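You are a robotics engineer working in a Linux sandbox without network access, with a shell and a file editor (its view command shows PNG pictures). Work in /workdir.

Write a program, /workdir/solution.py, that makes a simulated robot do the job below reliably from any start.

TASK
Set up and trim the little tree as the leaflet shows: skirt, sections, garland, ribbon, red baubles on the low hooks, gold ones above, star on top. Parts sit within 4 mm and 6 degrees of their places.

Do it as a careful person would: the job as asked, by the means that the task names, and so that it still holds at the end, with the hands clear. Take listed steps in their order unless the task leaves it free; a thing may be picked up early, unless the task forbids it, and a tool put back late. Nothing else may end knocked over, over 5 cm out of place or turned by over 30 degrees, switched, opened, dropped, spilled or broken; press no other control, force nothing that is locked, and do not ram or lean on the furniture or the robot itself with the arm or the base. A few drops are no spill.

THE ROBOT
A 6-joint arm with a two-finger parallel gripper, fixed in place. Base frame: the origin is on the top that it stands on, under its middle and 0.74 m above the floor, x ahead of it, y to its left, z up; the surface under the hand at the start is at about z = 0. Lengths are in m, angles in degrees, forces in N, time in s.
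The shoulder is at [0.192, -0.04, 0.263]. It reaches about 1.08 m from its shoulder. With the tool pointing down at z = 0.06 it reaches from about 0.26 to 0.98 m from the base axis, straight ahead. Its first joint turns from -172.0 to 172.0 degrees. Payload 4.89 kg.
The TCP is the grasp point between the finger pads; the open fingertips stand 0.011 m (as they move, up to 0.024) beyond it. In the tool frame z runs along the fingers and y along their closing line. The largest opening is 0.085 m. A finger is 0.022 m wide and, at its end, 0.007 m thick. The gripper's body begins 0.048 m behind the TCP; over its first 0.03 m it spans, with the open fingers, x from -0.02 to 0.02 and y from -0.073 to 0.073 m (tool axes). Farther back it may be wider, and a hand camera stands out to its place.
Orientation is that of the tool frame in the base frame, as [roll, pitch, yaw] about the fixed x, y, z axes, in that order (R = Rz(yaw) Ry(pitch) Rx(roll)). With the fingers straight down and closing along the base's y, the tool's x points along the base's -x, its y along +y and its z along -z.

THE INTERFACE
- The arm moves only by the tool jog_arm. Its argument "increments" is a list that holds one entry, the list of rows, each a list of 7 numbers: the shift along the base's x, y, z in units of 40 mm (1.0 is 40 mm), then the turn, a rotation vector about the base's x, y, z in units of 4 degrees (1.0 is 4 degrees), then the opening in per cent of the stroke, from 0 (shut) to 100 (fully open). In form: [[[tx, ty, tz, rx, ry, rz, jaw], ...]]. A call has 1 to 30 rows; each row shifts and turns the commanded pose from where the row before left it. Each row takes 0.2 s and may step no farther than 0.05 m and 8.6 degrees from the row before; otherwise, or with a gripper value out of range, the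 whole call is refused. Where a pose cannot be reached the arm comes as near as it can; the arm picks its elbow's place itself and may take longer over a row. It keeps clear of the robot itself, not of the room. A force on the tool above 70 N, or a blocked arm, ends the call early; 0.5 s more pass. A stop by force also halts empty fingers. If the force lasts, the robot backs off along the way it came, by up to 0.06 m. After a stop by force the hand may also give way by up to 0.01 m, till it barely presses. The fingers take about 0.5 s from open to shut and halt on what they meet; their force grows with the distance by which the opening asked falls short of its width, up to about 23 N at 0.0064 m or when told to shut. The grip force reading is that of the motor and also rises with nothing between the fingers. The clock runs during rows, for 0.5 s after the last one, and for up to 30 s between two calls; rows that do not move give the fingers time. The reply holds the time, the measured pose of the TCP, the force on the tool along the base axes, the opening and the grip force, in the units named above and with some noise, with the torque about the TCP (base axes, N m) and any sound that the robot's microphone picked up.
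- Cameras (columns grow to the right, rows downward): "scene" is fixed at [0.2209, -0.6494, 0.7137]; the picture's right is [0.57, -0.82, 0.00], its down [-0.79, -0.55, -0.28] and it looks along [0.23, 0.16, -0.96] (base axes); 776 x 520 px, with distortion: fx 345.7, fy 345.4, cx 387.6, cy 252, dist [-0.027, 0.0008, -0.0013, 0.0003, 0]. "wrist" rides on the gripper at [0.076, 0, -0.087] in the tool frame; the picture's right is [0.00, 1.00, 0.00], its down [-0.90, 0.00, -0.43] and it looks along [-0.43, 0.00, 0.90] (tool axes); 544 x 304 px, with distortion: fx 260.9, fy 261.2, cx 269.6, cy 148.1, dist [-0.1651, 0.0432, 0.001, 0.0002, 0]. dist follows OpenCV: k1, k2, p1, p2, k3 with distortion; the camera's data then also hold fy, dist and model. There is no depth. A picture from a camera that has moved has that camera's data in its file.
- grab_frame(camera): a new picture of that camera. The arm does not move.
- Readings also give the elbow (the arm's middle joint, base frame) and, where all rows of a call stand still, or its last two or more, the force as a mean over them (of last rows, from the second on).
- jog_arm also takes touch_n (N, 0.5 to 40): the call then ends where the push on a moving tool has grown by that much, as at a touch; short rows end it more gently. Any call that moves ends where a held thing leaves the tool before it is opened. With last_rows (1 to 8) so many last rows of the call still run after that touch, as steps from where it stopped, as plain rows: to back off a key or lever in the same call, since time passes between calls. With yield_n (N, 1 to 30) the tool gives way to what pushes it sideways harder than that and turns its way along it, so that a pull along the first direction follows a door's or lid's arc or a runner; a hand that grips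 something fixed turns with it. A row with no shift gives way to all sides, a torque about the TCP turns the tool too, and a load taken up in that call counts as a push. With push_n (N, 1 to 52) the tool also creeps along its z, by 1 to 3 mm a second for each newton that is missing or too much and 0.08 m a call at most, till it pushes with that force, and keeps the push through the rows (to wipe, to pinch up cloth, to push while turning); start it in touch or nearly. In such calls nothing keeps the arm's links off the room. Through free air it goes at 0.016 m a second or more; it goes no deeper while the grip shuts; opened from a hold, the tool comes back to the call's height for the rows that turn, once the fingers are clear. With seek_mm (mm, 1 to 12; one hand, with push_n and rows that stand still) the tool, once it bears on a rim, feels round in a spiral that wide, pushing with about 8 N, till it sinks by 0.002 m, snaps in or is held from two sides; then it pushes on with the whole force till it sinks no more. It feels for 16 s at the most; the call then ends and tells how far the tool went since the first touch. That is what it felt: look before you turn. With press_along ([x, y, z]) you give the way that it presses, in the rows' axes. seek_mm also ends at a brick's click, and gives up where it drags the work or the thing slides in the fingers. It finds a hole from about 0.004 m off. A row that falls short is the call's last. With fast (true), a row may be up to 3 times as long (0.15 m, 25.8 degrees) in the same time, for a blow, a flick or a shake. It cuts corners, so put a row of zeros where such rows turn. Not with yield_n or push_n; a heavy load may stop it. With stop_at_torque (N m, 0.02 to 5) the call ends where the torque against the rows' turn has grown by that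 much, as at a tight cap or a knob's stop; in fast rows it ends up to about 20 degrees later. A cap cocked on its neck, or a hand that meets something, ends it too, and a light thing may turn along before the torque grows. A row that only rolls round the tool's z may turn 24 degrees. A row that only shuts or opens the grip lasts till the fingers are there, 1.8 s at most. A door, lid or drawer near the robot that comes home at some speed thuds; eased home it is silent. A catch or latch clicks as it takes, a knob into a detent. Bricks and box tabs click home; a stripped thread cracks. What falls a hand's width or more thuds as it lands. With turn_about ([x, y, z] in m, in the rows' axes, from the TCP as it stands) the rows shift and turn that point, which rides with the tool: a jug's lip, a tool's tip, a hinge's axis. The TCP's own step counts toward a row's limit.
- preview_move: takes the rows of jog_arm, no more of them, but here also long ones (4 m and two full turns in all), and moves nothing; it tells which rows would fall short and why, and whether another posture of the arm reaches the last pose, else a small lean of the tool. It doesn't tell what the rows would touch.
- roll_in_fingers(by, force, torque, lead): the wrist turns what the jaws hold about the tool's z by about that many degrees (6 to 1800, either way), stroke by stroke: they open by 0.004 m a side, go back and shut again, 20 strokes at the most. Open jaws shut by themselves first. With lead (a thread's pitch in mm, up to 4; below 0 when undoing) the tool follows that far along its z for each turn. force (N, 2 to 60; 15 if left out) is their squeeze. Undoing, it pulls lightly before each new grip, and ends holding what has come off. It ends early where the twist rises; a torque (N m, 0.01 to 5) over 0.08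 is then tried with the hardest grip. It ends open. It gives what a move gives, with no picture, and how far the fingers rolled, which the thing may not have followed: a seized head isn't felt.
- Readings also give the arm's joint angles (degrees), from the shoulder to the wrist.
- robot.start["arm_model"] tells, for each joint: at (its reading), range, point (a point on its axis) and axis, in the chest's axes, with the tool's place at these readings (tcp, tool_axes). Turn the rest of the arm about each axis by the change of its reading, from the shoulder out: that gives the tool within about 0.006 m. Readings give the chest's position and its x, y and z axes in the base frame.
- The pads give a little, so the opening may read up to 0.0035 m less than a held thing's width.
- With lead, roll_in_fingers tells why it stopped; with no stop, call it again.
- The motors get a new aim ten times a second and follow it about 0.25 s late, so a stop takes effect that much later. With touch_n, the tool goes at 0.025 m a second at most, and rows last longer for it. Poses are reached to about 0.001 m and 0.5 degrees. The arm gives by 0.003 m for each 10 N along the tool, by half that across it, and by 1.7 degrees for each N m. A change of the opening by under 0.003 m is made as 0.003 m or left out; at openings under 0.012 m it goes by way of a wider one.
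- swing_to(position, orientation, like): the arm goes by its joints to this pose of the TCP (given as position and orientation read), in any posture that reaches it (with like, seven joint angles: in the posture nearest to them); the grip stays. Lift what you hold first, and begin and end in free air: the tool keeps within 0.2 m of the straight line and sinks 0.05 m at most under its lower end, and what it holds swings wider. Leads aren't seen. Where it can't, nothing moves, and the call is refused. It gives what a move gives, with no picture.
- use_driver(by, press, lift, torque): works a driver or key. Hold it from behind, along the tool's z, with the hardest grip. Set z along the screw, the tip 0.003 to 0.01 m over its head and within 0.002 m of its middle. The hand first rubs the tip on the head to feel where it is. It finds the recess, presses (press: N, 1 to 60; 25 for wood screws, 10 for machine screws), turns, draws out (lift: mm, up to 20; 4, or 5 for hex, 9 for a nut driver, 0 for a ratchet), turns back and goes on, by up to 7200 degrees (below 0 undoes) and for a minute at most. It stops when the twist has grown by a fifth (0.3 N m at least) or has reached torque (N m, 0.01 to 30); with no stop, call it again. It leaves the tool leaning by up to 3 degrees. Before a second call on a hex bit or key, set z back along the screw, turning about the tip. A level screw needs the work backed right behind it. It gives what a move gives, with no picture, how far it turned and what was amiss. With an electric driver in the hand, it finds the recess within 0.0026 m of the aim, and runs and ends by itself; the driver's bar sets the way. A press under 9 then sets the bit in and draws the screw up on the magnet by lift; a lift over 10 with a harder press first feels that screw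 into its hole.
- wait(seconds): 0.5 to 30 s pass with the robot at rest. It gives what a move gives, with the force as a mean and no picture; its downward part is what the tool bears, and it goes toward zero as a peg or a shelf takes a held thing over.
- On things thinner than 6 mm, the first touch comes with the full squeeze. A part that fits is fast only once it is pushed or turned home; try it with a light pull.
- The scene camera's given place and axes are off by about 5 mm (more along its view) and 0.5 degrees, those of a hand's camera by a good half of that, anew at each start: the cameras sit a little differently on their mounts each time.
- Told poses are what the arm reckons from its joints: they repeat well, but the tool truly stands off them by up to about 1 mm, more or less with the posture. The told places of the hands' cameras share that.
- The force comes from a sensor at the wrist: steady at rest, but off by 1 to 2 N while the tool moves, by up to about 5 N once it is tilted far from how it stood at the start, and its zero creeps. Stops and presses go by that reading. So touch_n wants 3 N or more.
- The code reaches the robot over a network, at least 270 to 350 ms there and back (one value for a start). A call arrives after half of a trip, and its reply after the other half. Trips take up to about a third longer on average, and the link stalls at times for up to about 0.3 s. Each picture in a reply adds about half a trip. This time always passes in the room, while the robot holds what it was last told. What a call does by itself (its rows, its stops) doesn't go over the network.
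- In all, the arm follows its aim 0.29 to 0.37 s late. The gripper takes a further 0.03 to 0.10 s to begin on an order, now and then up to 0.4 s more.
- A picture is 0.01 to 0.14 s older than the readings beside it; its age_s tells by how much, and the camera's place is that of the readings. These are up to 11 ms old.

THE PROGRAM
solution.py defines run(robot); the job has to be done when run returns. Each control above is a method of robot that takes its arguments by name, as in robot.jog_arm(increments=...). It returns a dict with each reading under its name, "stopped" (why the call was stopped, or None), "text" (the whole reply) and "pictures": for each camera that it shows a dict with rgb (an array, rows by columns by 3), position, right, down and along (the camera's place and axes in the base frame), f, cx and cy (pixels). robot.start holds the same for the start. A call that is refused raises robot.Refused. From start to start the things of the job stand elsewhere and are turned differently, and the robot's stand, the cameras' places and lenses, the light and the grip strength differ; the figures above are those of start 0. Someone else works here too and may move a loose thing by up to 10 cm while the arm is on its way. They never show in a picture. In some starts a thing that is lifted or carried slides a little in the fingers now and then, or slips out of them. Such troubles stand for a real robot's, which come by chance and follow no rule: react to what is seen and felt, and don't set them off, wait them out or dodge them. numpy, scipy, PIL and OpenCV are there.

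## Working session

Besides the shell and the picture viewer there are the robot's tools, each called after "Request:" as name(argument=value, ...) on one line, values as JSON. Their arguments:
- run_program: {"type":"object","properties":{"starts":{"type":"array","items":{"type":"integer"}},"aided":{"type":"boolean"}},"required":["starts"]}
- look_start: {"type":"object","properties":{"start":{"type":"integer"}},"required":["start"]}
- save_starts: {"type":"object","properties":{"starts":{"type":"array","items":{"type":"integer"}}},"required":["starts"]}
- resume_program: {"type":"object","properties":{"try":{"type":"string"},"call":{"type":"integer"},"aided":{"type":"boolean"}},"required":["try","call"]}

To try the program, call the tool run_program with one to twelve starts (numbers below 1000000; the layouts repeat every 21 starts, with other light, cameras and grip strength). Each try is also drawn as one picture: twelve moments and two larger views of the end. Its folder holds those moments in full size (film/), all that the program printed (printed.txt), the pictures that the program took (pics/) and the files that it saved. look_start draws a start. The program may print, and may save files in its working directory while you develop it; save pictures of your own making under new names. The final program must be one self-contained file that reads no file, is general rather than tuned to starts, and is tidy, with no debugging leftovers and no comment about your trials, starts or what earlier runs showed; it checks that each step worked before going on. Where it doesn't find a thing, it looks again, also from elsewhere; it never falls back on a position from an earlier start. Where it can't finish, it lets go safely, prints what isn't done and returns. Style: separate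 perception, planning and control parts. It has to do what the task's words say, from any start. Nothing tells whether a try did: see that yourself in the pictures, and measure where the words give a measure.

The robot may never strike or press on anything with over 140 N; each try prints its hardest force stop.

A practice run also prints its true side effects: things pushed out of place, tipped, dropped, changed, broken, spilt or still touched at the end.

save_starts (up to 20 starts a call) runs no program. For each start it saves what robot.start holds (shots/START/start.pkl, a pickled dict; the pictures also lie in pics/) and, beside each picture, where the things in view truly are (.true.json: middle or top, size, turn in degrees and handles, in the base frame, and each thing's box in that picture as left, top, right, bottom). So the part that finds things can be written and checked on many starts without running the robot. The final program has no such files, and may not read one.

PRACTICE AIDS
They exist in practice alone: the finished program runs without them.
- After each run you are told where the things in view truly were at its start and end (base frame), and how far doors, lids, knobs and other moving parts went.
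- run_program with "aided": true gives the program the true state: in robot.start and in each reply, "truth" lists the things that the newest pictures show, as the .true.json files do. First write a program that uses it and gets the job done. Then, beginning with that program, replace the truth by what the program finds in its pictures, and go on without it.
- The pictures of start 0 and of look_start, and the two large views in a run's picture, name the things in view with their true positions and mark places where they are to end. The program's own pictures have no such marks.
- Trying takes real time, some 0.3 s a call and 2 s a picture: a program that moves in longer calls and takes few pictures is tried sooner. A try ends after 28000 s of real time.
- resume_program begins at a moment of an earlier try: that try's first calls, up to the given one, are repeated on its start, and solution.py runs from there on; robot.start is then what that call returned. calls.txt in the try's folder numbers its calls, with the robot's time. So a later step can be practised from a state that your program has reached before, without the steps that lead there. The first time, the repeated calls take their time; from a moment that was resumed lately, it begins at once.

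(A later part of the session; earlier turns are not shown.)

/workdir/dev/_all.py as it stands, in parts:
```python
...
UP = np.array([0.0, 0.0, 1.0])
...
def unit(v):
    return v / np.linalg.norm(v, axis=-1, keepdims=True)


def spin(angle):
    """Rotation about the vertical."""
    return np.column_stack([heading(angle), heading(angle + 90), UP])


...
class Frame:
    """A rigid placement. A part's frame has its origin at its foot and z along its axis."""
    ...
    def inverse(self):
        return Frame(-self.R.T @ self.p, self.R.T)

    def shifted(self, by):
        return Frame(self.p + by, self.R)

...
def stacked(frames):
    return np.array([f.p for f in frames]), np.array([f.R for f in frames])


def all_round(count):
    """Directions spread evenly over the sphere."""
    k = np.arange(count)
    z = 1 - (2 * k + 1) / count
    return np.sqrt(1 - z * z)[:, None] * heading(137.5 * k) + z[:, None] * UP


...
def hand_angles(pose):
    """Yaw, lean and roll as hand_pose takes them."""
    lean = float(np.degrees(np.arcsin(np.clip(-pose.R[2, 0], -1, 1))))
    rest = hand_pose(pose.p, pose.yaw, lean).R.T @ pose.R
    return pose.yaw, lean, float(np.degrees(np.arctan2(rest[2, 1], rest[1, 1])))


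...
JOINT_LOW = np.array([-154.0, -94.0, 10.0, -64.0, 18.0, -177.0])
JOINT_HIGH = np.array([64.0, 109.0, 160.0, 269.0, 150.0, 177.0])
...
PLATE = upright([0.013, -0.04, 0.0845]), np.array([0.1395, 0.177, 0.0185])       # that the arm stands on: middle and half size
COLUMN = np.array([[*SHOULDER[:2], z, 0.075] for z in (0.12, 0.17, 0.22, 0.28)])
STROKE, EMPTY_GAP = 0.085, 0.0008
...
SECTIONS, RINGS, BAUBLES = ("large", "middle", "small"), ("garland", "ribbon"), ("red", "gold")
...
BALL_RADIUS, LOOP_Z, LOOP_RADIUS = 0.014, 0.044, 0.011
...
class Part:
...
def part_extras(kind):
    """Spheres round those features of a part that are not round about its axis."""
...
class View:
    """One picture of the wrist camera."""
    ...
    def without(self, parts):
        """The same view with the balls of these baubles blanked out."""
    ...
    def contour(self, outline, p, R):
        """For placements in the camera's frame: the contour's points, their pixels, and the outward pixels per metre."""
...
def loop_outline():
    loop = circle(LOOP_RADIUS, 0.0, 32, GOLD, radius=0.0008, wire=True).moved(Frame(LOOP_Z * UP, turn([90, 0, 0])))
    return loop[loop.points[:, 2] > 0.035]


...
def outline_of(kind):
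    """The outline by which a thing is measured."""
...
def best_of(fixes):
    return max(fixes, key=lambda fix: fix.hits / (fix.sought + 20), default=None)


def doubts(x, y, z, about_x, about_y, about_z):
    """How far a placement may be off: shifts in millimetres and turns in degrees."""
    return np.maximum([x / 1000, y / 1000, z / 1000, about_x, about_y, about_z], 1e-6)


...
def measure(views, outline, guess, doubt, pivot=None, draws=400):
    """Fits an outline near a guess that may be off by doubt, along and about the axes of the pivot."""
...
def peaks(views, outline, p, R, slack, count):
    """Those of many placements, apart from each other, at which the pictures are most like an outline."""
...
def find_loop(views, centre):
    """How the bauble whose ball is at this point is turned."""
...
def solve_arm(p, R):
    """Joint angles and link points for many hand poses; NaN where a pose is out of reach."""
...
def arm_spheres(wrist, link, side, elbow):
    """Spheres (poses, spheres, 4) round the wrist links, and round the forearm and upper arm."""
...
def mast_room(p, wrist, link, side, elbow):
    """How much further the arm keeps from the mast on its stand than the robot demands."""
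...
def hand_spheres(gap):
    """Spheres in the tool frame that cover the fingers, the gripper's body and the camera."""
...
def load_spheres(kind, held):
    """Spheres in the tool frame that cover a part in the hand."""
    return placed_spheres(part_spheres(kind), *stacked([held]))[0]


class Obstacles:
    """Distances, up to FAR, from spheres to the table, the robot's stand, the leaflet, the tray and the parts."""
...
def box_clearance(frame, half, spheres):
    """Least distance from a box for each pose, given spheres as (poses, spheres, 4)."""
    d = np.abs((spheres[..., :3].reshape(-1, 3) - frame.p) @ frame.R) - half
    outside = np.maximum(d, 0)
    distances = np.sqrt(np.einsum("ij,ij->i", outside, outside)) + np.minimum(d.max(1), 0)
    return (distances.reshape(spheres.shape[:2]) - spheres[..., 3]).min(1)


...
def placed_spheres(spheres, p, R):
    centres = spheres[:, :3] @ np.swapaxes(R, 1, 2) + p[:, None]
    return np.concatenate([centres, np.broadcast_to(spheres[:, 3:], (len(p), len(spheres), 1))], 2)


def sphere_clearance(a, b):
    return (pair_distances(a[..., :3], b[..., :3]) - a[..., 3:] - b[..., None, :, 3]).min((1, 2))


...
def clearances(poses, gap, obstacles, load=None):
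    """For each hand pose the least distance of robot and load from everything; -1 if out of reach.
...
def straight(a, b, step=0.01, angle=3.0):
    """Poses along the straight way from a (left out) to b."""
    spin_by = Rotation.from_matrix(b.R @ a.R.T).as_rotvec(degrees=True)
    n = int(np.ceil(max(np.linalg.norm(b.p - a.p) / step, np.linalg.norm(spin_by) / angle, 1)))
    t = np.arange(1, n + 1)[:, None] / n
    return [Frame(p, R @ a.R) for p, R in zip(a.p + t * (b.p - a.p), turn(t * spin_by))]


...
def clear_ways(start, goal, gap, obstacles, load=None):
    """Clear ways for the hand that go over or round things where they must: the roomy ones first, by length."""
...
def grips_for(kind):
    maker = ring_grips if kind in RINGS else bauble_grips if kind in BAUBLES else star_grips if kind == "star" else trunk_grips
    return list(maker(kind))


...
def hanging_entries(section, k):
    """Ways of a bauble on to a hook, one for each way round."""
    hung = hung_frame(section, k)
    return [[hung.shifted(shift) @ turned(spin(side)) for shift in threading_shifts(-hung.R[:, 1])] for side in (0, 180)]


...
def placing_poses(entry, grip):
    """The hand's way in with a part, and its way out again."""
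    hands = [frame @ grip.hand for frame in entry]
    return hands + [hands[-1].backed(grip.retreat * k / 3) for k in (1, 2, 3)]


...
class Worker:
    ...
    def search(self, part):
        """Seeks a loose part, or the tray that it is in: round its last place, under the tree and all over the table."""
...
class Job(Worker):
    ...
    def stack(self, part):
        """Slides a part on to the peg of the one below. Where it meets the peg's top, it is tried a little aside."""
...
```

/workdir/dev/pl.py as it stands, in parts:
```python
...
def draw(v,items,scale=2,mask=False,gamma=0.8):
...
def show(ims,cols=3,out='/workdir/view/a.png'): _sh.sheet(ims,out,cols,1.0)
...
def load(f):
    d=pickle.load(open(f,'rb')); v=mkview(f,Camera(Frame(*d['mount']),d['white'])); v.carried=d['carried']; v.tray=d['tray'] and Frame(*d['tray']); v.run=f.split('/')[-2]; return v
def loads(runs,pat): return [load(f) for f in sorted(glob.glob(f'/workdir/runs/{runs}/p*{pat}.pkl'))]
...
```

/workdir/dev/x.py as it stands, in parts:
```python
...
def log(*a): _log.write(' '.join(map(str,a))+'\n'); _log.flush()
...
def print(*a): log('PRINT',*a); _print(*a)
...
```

```bash
cd /workdir; cat >> dev/pl.py <<'E'
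def state(run,n):
    d=pickle.load(open(glob.glob(f'/workdir/runs/{run}/p{n:03d}*')[0],'rb'))
    P={n:Part(n,k,Frame(p,R),fitted=f) for n,(k,p,R,f) in d['parts'].items()}
    hand=Frame(np.array(d['tcp']),Rotation.from_euler('xyz',d['ori'],degrees=True).as_matrix())
    return P,Frame(*d['tray']),hand,d['held'] and Frame(*d['held']),d
def slacks(poses):
    p,R=stacked(poses); a,l=solve_arm(p,R); near,far=arm_spheres(*l); h=placed_spheres(hand_spheres(STROKE),p,R)
    o=dict(joint=0.003*np.minimum(a-JOINT_LOW,JOINT_HIGH-a).min(1),mast=mast_room(p,*l),hf=sphere_clearance(h,far)-0.01,hc=sphere_clearance(h,COLUMN)-0.012,nc=sphere_clearance(near,COLUMN)-0.024,hp=box_clearance(*PLATE,h)-0.002,ap=box_clearance(*PLATE,np.concatenate([near,far[:,:4]],1))-0.025)
    return {k:np.round(1000*v).astype(int).tolist() for k,v in o.items() if v.min()<0.02},np.round(a[[0,3,-1]]).astype(int).tolist()
E
cat > /tmp/t.py <<'E'
exec(open('/workdir/dev/pl.py').read())
for run,n,name,ga in (('038_start43',57,'red 2',None),('038_start56',59,'red 2',[77,26,0])):
  P,tray,hand,held,d=state(run,n)
  ob=Obstacles([p for k,p in P.items() if k!=name],tray)
  g=min(grips_for('red'),key=lambda g:np.linalg.norm(g.held.R-held.R))
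  print(run,hand_angles(g.hand),P['large'].frame.yaw)
  for k in range(4):
   for e in hanging_entries(P['large'],k):
      pp=placing_poses(e,g); c=clearances(pp,g.release,ob)
      if c.min()>-0.003: print(k,np.round(pp[0].p,3),np.round(1000*c),slacks(pp))
P,tray,hand,held,d=state('038_start56',74); _,_,h2,_,_=state('038_start56',75)
ob=Obstacles([p for k,p in P.items() if k!='red 1'],tray); load=load_spheres('red',held)
way=next(clear_ways(hand,h2,0.028,ob,load)); print(len(way),np.round(1000*clearances([hand]+way,0.028,ob,load)))
fine=[q for a,b in zip([hand]+way,way) for q in straight(a,b,0.002)][:40]; print(np.round(1000*clearances(fine,0.028,ob,load),1)); print(np.round([w.p for w in way[:8]],3))
E
python3 /tmp/t.py
```

```text
038_start43 (-90.0, 33.00000000000001, -2.369218051994312e-15) 40.239202330473546
0 [ 0.434 -0.396  0.073] [20.  8.  5.  5.  7. 13. 19.] ({}, [[-47, 35, 113, 146, 123, 93], [-50, 37, 114, 152, 123, 89], [-47, 31, 113, 142, 123, 94]])
1 [ 0.21  -0.377  0.073] [ 7. 16. 11. 14. 15. 16.  7.] ({'joint': [6, 13, 21, 22, 16, 10, 5], 'mast': [5, 11, 19, 19, 13, 10, 10], 'nc': [16, 33, 49, 48, 38, 27, 14]}, [[-105, 31, 158, 209, 63, -50], [-100, 36, 153, 211, 65, -45], [-105, 19, 158, 197, 63, -50]])
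2 [ 0.191 -0.602  0.073] [23. 16. 11. 14. 15. 16. 19.] ({}, [[-99, 43, 88, 105, 69, -144], [-97, 42, 92, 109, 68, -142], [-99, 40, 87, 101, 69, -144]])
3 [ 0.416 -0.621  0.073] [20.  8.  5.  5.  7. 13. 19.] ({}, [[-68, 63, 46, 77, 100, 165], [-68, 59, 57, 84, 100, 164], [-68, 61, 44, 74, 100, 165]])
038_start56 (75.0, 26.0, 1.7384771108184567e-15) 9.037360016769687
1 [ 0.265 -0.362  0.074] [15. 13.  3.  1.  7.  9. 15.] ({}, [[-74, 27, 150, 201, 100, 20], [-74, 32, 145, 201, 99, 20], [-72, 18, 148, 190, 100, 21]])
3 [ 0.311 -0.672  0.074] [18. 13.  3.  1.  7.  9. 15.] ({}, [[-82, 57, 58, 89, 84, -168], [-82, 54, 67, 95, 84, -168], [-83, 53, 58, 86, 84, -168]])
17 [ 0.  2.  5.  8. 13. 22. 32. 33. 33. 33. 33. 32. 32. 32. 32. 32. 32. 31.]
[-0.2 -0.5 -0.1  0.7  1.7  1.8  1.4  1.4  1.8  2.6  3.7  4.8  4.7  4.9  5.5  6.3  7.2  7.8  8.5  9.2  9.9 10.9 11.9 13.2 14.4 15.8 17.2 18.7 20.3 21.9 23.5 25.1 26.8 28.5 30.2 31.9 33.3 33.3 33.3
 33.3]
[[ 0.276 -0.375  0.067]
 [ 0.286 -0.371  0.067]
 [ 0.297 -0.367  0.066]
 [ 0.307 -0.363  0.066]
 [ 0.317 -0.358  0.066]
 [ 0.327 -0.353  0.066]
 [ 0.337 -0.347  0.066]
 [ 0.347 -0.341  0.065]]
```

```bash
cd /workdir; cat > /tmp/t.py <<'E'
exec(open('/workdir/dev/pl.py').read())
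V=loads('038_start56','07[345]_*')
show([draw(v,[(outline_of('large'),v.parts['large'].frame)],1.5) for v in V],2)
P,tray,hand,held,d=state('038_start56',74)
tips=np.array(part_extras('large'))[:,:3]; w=P['large'].frame(tips); loc=hand.inverse()(w); print(np.round(loc[np.argsort(np.linalg.norm(loc,axis=1))[:4]]*1000))
E
python3 /tmp/t.py
```

```text
[[-17.  -3.  -4.]
 [-14.  -4. -12.]
 [-20.  -2.   4.]
 [-29.  -2.   6.]]
```

View /workdir/view/a.png

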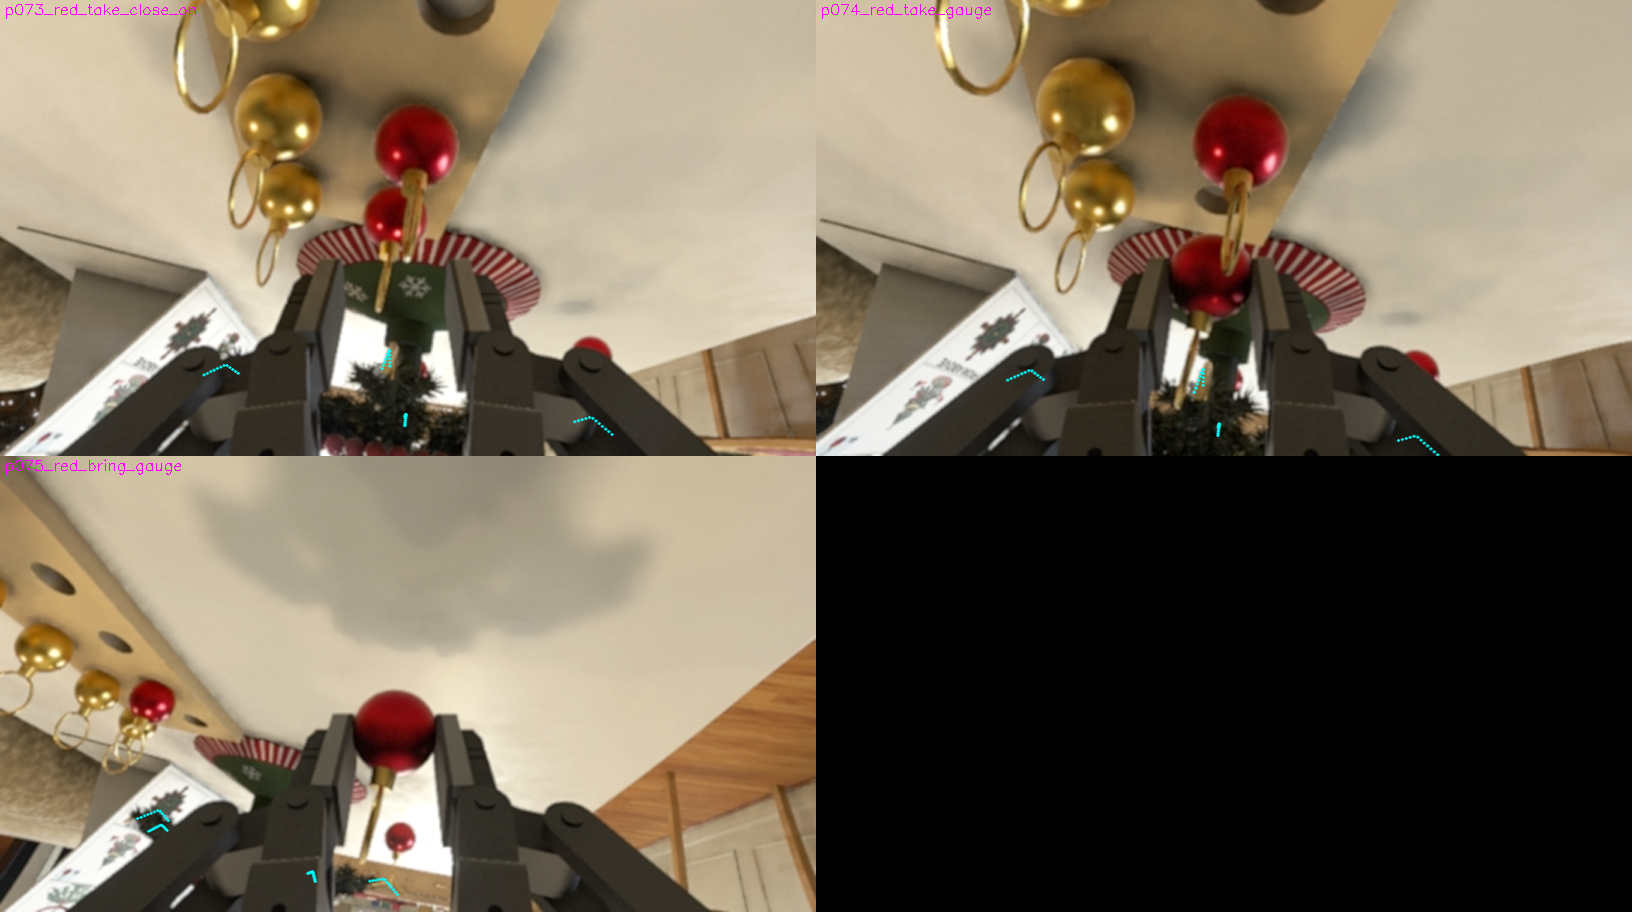

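```bash
cd /workdir; cat > /tmp/t.py <<'E'
exec(open('/workdir/dev/pl.py').read())
V=loads('038_start55','06[567]_*')
c=np.array([0.2223,-0.2607,0.0197]); f=find_loop(V,c); print(f.hits,f.sought)
prior=V[0].parts['red 1'].frame; prior=prior.shifted(c-prior(0.014*UP))
g=measure(V,loop_outline(),prior,doubts(0.5,0.5,0.5,5,5,8),Frame(c,prior.R)); print(g.hits,g.sought,g.frame.tilt)
show([draw(v,[(loop_outline(),f.frame),(loop_outline()[::3],g.frame)],1.5) for v in V],2)
E
python3 /tmp/t.py; grep -h "fix loop" runs/0[23]*/log.txt | awk '{print $3,$4,$(NF-4),$(NF-3),$(NF-2),$NF}' | sort -k2 | tr '\n' ';'
```

```text
19.332428634939898 75.0
33.52133013184234 75.0 6.005367689944323
!!NO 0.20/50 1 -2 -0 19/20;!!NO 0.25/47 -1 -1 -0 89/89;OK 0.26/48 -1 -1 -0 89/89;OK 0.26/50 -1 -1 -0 9/11;OK 0.28/50 -10 -15 -14 95/11;OK 0.30/50 1 -0 -0 20/20;OK 0.33/50 -0 -1 -1 92/89;OK 0.36/50 2 -15 -15 100/20;OK 0.44/50 1 -0 -0 19/20;OK 0.58/50 1 -0 0 7/6;OK 0.59/50 1 0 -1 5/6;awk: cmd. line:1: (FILENAME=- FNR=12) fatal: attempt to access field -1
```

View /workdir/view/a.png

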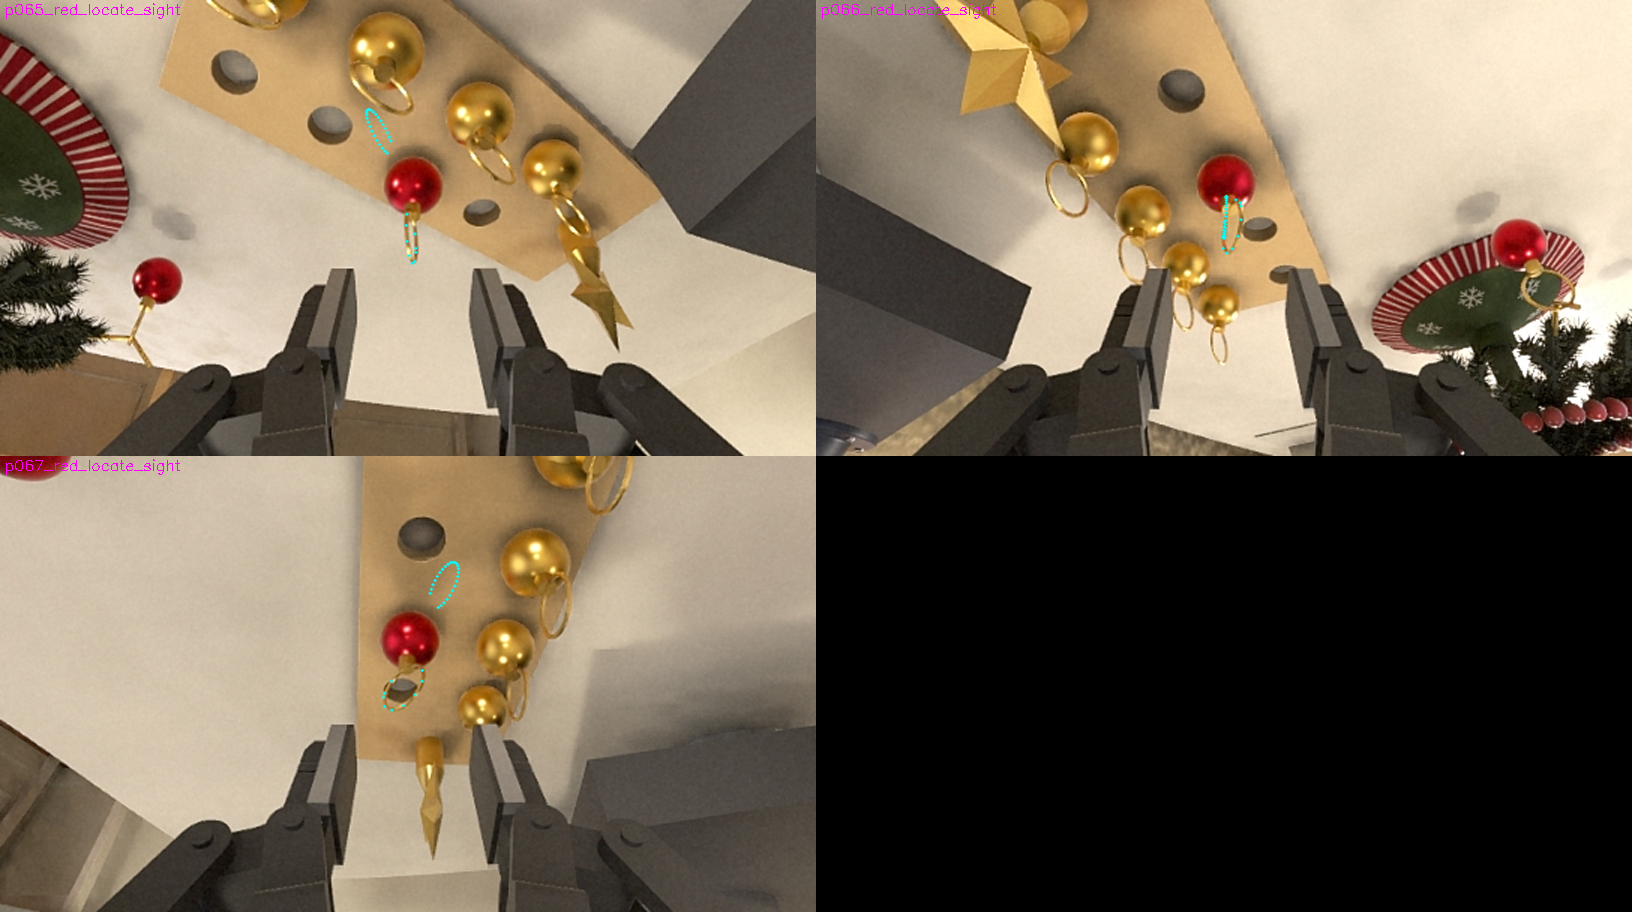

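```bash
cd /workdir; cat > dev/t_loop.py <<'E'
exec(open('/workdir/dev/pl.py').read())
import re,os
def cases():
  out=[]
  for lg in sorted(glob.glob('/workdir/runs/0[234]*/log.txt')):
    L=open(lg).read().split('\n'); run=lg.split('/')[-2]
    for i,l in enumerate(L):
        if 'fix loop' in l and 'fix ball OK' in L[i-1]:
            pics=[m[1] for m in (re.search(r'# (p\d+)_',x) for x in L[max(0,i-4):i]) if m]
            c=np.array([float(x) for x in re.search(r'\[(.*?)\]',L[i-1])[1].split()])+0.014*UP
            if len(pics)==3: out.append((run,pics,c))
  return out
def views_of(run,pics,c):
    V=[load(glob.glob(f'/workdir/runs/{run}/{p}_*')[0]) for p in pics]
    oth=[p for p in V[0].parts.values() if p.kind in BAUBLES and p.frame is not None and np.linalg.norm(p.middle-c)>0.02]
    T=[t for v in V for t in v.truth if 'mini' in t['name']]
    return [v.without(oth) for v in V],min(T,key=lambda t:np.linalg.norm(t['centre']-c)) if T else None
def report(f,t): return '%4.1f/%2d e%4.1f'%(f.hits,f.sought,1000*np.linalg.norm(f.frame(0.028*UP)-t['centre'])) if f else 'None          '
E
cat > /tmp/t.py <<'E'
exec(open('/workdir/dev/t_loop.py').read())
def fl(views,centre,count=6):
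    axes = all_round(3000)
    axes = axes[centre[2] + 0.04 * axes[:, 2] > -0.003]
    across = unit(np.cross(axes, UP))
    R = np.concatenate([np.stack([across, np.cross(axes, across), axes], -1) @ spin(angle) for angle in range(0, 180, 12)])
    frames = peaks(views, loop_outline(), centre - BALL_RADIUS * R[:, :, 2], R, 0.001, count)
    return best_of([measure(views, loop_outline(), f, doubts(0.5, 0.5, 0.5, 3, 3, 8), Frame(centre, f.R)) for f in frames])
old=View.scores
def scores(self, outline, p, R, slack):
        eye = self.eye
        _, pixels, outward = self.contour(outline, (p - eye.p) @ eye.R, eye.R.T @ R)
        shifts=np.array([-1.2,0,1.2]) if outline.wire.all() else np.zeros(1)
        contrast = self.contrast(outline, pixels, outward, 1.5 + slack * np.linalg.norm(outward, axis=-1),shifts).max(-1)
        return np.nansum(np.clip(contrast / (2 * self.CONTRAST), -0.5, 1), -1), np.isfinite(contrast).sum(-1)
for run,pics,c in cases():
    V,t=views_of(run,pics,c)
    if t is None: continue
    View.scores=old; t0=time.time(); a=fl(V,c); t1=time.time(); View.scores=scores; b=fl(V,c); t2=time.time()
    print(run,pics[0],'t%3d'%t['tilt'],report(a,t),'|',report(b,t),'%.1f %.1f'%(t1-t0,t2-t1),flush=True)
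E
timeout 570 python3 /tmp/t.py
```

```text
025_start19 p067 t 22 28.8/75 e 1.5 | 28.8/75 e 1.5 1.1 2.8
025_start19 p074 t 30 30.3/75 e 1.4 | 30.3/75 e 1.4 1.2 2.8
025_start19 p087 t 13 20.0/50 e 0.8 | 20.0/50 e 0.8 1.4 2.8
025_start27 p082 t 27 28.5/71 e 1.7 | 28.5/71 e 1.7 1.0 2.8
025_start9 p083 t  9 24.7/61 e 1.3 | 24.7/61 e 1.3 1.0 2.7
029_start30 p056 t108 57.5/75 e 1.8 | 56.9/75 e 1.7 1.2 2.6
029_start30 p081 t  7 19.7/35 e 0.9 | 20.6/36 e 1.0 1.4 2.9
029_start30 p096 t100 49.4/75 e 1.8 | 49.4/75 e 1.8 1.1 2.7
029_start35 p075 t107 46.9/75 e 1.3 | 47.1/75 e 1.2 1.1 2.4
029_start37 p059 t 95 None           | 17.3/75 e 1.5 0.7 2.4
029_start37 p064 t 95 17.4/75 e 1.2 | 17.4/75 e 1.2 0.8 2.3
029_start37 p070 t 95 32.2/75 e 1.2 | 32.3/75 e 1.2 1.1 2.5
029_start38 p047 t  5 19.4/32 e 0.6 | 19.4/32 e 0.6 1.4 3.0
029_start38 p083 t 95 52.9/75 e 0.4 | 52.9/75 e 0.4 1.2 2.5
029_start38 p104 t106 64.5/75 e 0.7 | 64.6/75 e 0.5 1.1 2.6
032_start35 p052 t 12 20.9/61 e 1.1 | 20.9/61 e 1.1 1.2 2.9
032_start35 p060 t 12 12.4/49 e22.3 | 26.6/61 e 1.0 1.4 2.9
032_start37 p055 t104 42.6/75 e 1.9 | 42.6/75 e 1.9 1.3 2.5
032_start39 p062 t106 53.3/75 e 0.9 | 53.3/75 e 0.9 1.1 2.4
032_start39 p091 t108 40.6/75 e 1.2 | 40.6/75 e 1.2 1.0 2.5
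032_start40 p059 t106 33.7/75 e 1.7 | 33.8/75 e 1.7 0.9 2.5
032_start40 p078 t 21 21.9/69 e 1.6 | 21.9/69 e 1.6 1.1 2.7
032_start40 p091 t  9 21.8/68 e 1.6 | 22.7/68 e 1.6 1.0 2.7
032_start40 p120 t 96 30.5/75 e 1.3 | 30.7/75 e 1.3 1.0 2.6
032_start40 p127 t109 41.7/75 e 1.5 | 41.7/75 e 1.5 0.9 2.4
032_start42 p072 t 96 26.0/75 e 1.4 | 26.0/75 e 1.4 1.0 2.4
032_start42 p110 t  5 22.0/45 e 1.2 | 22.2/45 e 1.2 1.0 2.7
033_start43 p074 t 14 39.5/58 e 1.6 | 39.6/58 e 1.6 1.2 2.6
033_start43 p083 t  9 54.1/75 e 2.4 | 53.9/75 e 2.4 1.0 2.7
033_start43 p092 t 19 42.9/75 e 2.4 | 42.3/75 e 2.3 1.2 2.7
033_start43 p115 t 30 47.3/75 e 2.6 | 47.3/75 e 2.6 1.1 2.6
033_start48 p086 t106 34.1/75 e 1.7 | 34.1/75 e 1.7 0.9 2.4
033_start48 p099 t109 37.0/75 e 2.2 | 37.0/75 e 2.2 1.0 2.4
033_start51 p067 t 23 25.1/67 e 1.0 | 25.1/67 e 1.0 1.0 2.6
033_start51 p076 t 15 11.8/75 e22.8 | 12.2/57 e 1.0 0.9 2.6
033_start51 p081 t 15 11.5/48 e 2.3 | 10.8/47 e 1.4 0.9 2.6
033_start51 p086 t 15 10.2/50 e 1.8 | 10.2/50 e 1.8 1.0 2.6
033_start51 p091 t 15 None           | 10.9/47 e 1.5 0.8 2.6
033_start51 p098 t 15 None           | 13.1/57 e 1.2 0.9 2.7
033_start51 p103 t 15 11.2/49 e 0.9 | 10.0/51 e 1.9 1.1 2.8
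033_start51 p108 t 15  1.8/12 e16.8 | 11.7/47 e 1.5 1.0 2.8
033_start51 p113 t 15 11.9/48 e 1.0 | 12.1/46 e 1.3 1.1 2.9
033_start51 p120 t 15 None           | 13.7/57 e 1.1 0.9 2.8
033_start51 p125 t 15 None           | 10.8/48 e 2.0 0.9 2.8
033_start51 p130 t 15 None           |  7.0/32 e 5.8 0.9 2.7
033_start51 p135 t 15 12.5/49 e 2.5 | 12.6/48 e 2.4 1.0 2.6
033_start51 p142 t 15 None           | 14.3/56 e 1.1 0.8 2.7
033_start51 p147 t 15 None           | 12.3/47 e 1.7 0.9 2.7
033_start51 p152 t 15 None           | 10.7/47 e 1.0 0.9 2.7
033_start51 p157 t 15  4.6/30 e14.4 | 11.5/47 e 2.1 0.9 2.8
033_start51 p164 t 15 None           | 12.2/55 e 0.8 0.9 2.8
033_start51 p169 t 15  9.6/49 e 2.1 | 11.2/46 e 1.6 1.0 2.9
033_start51 p174 t 15  2.6/13 e16.8 |  8.8/47 e 1.3 1.0 2.8
033_start51 p179 t 15 None           | 10.1/49 e 1.9 0.9 2.8
033_start51 p186 t 15 10.6/68 e 8.7 | 13.0/57 e 0.9 1.0 2.8
033_start51 p191 t 15  2.6/15 e17.4 | 10.2/46 e 1.3 0.9 2.7
033_start51 p196 t 15 10.2/49 e 1.9 | 10.2/49 e 1.9 0.9 2.6
033_start51 p201 t 15 None           |  9.6/52 e 2.2 0.8 2.6
033_start51 p208 t 15 13.1/69 e10.5 | 11.3/57 e 1.1 0.9 2.6
033_start51 p213 t 15 None           | 11.2/48 e 2.2 0.8 2.6
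033_start51 p218 t 15 10.7/51 e 1.9 |  9.8/50 e 2.3 1.1 2.6
033_start51 p223 t 15  2.0/13 e17.0 | 10.8/50 e 2.4 0.9 2.6
033_start51 p230 t 15 None           | 13.6/57 e 1.1 0.9 2.6
033_start51 p235 t 15  9.1/50 e 2.5 |  7.2/31 e 5.9 1.0 2.5
033_start51 p240 t 15  1.8/13 e17.0 |  9.0/50 e 2.3 0.9 2.5
033_start51 p245 t 15 None           | 13.8/48 e 1.5 0.8 2.4
033_start51 p271 t107 42.9/75 e 1.3 | 42.3/75 e 1.3 1.1 2.2
033_start55 p055 t  1 41.3/75 e 0.8 | 40.6/75 e 0.8 1.4 2.9
033_start55 p074 t  0 38.7/75 e 0.8 | 38.2/75 e 0.7 1.2 3.2
033_start55 p081 t  0 36.9/75 e 0.7 | 36.9/75 e 0.7 1.4 3.1
033_start55 p088 t  0 37.0/75 e 0.8 | 34.5/75 e 0.7 1.4 3.1
033_start55 p095 t  0 38.4/75 e 0.8 | 40.0/75 e 0.7 1.4 3.1
033_start55 p102 t  0 41.7/75 e 0.7 | 41.7/75 e 0.7 1.5 3.1
033_start55 p109 t  0 40.3/75 e 0.7 | 42.0/75 e 0.7 1.5 3.2
033_start55 p116 t  0 38.4/75 e 0.9 | 38.3/75 e 0.9 1.5 3.2
033_start55 p123 t  0 37.0/75 e 0.7 | 37.1/75 e 0.7 1.4 3.2
033_start55 p130 t  0 37.8/75 e 0.7 | 28.7/75 e 1.4 1.4 3.3
033_start55 p137 t  0 39.0/75 e 0.6 | 39.0/75 e 0.6 1.6 3.3
033_start55 p144 t  0 37.6/75 e 0.9 | 37.2/75 e 0.8 1.5 3.2
033_start56 p050 t109 39.7/75 e 1.7 | 39.7/75 e 1.8 0.9 2.4
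033_start56 p068 t102 51.0/75 e 0.7 | 51.0/75 e 0.7 1.2 2.4
033_start61 p071 t  6 41.5/70 e 1.7 | 41.5/70 e 1.7 1.2 2.5
033_start61 p346 t  2 26.7/75 e27.3 | 27.1/75 e27.3 1.5 3.2
033_start61 p365 t109 59.1/75 e 0.9 | 59.0/75 e 1.0 0.9 2.4
038_start40 p071 t 15 34.5/75 e 0.9 | 34.5/75 e 0.9 1.0 2.6
038_start43 p061 t 22 13.0/44 e11.4 | 22.0/44 e 2.4 1.2 2.6
038_start51 p133 t  0 21.7/59 e 0.5 | 21.7/59 e 0.5 1.4 3.2
038_start51 p152 t  1 29.4/62 e 3.0 | 29.8/62 e 2.9 1.4 3.0
038_start51 p165 t  2 32.5/75 e 0.7 | 32.5/75 e 0.7 1.4 3.1
038_start51 p172 t 19 40.0/75 e 0.4 | 39.9/75 e 0.4 1.0 2.6
038_start55 p065 t  5 19.3/75 e23.8 | 33.7/75 e 1.5 1.0 2.6
038_start55 p072 t 89 42.0/75 e 2.1 | 42.1/75 e 2.2 1.0 2.6
038_start55 p079 t 13 22.1/55 e 1.4 | 22.2/55 e 1.3 1.1 2.7
038_start55 p086 t  6 42.9/62 e 1.1 | 43.0/62 e 1.1 1.2 2.6
038_start56 p062 t  5 19.3/47 e 1.2 | 19.9/46 e 1.2 1.1 2.6
038_start56 p076 t  1 37.8/75 e 1.1 | 37.8/75 e 1.1 1.0 2.5
038_start56 p106 t  7 34.3/70 e 1.8 | 34.3/70 e 1.8 1.0 2.6
038_start61 p065 t 14 40.5/69 e 0.8 | 40.1/67 e 0.8 1.3 2.7
```

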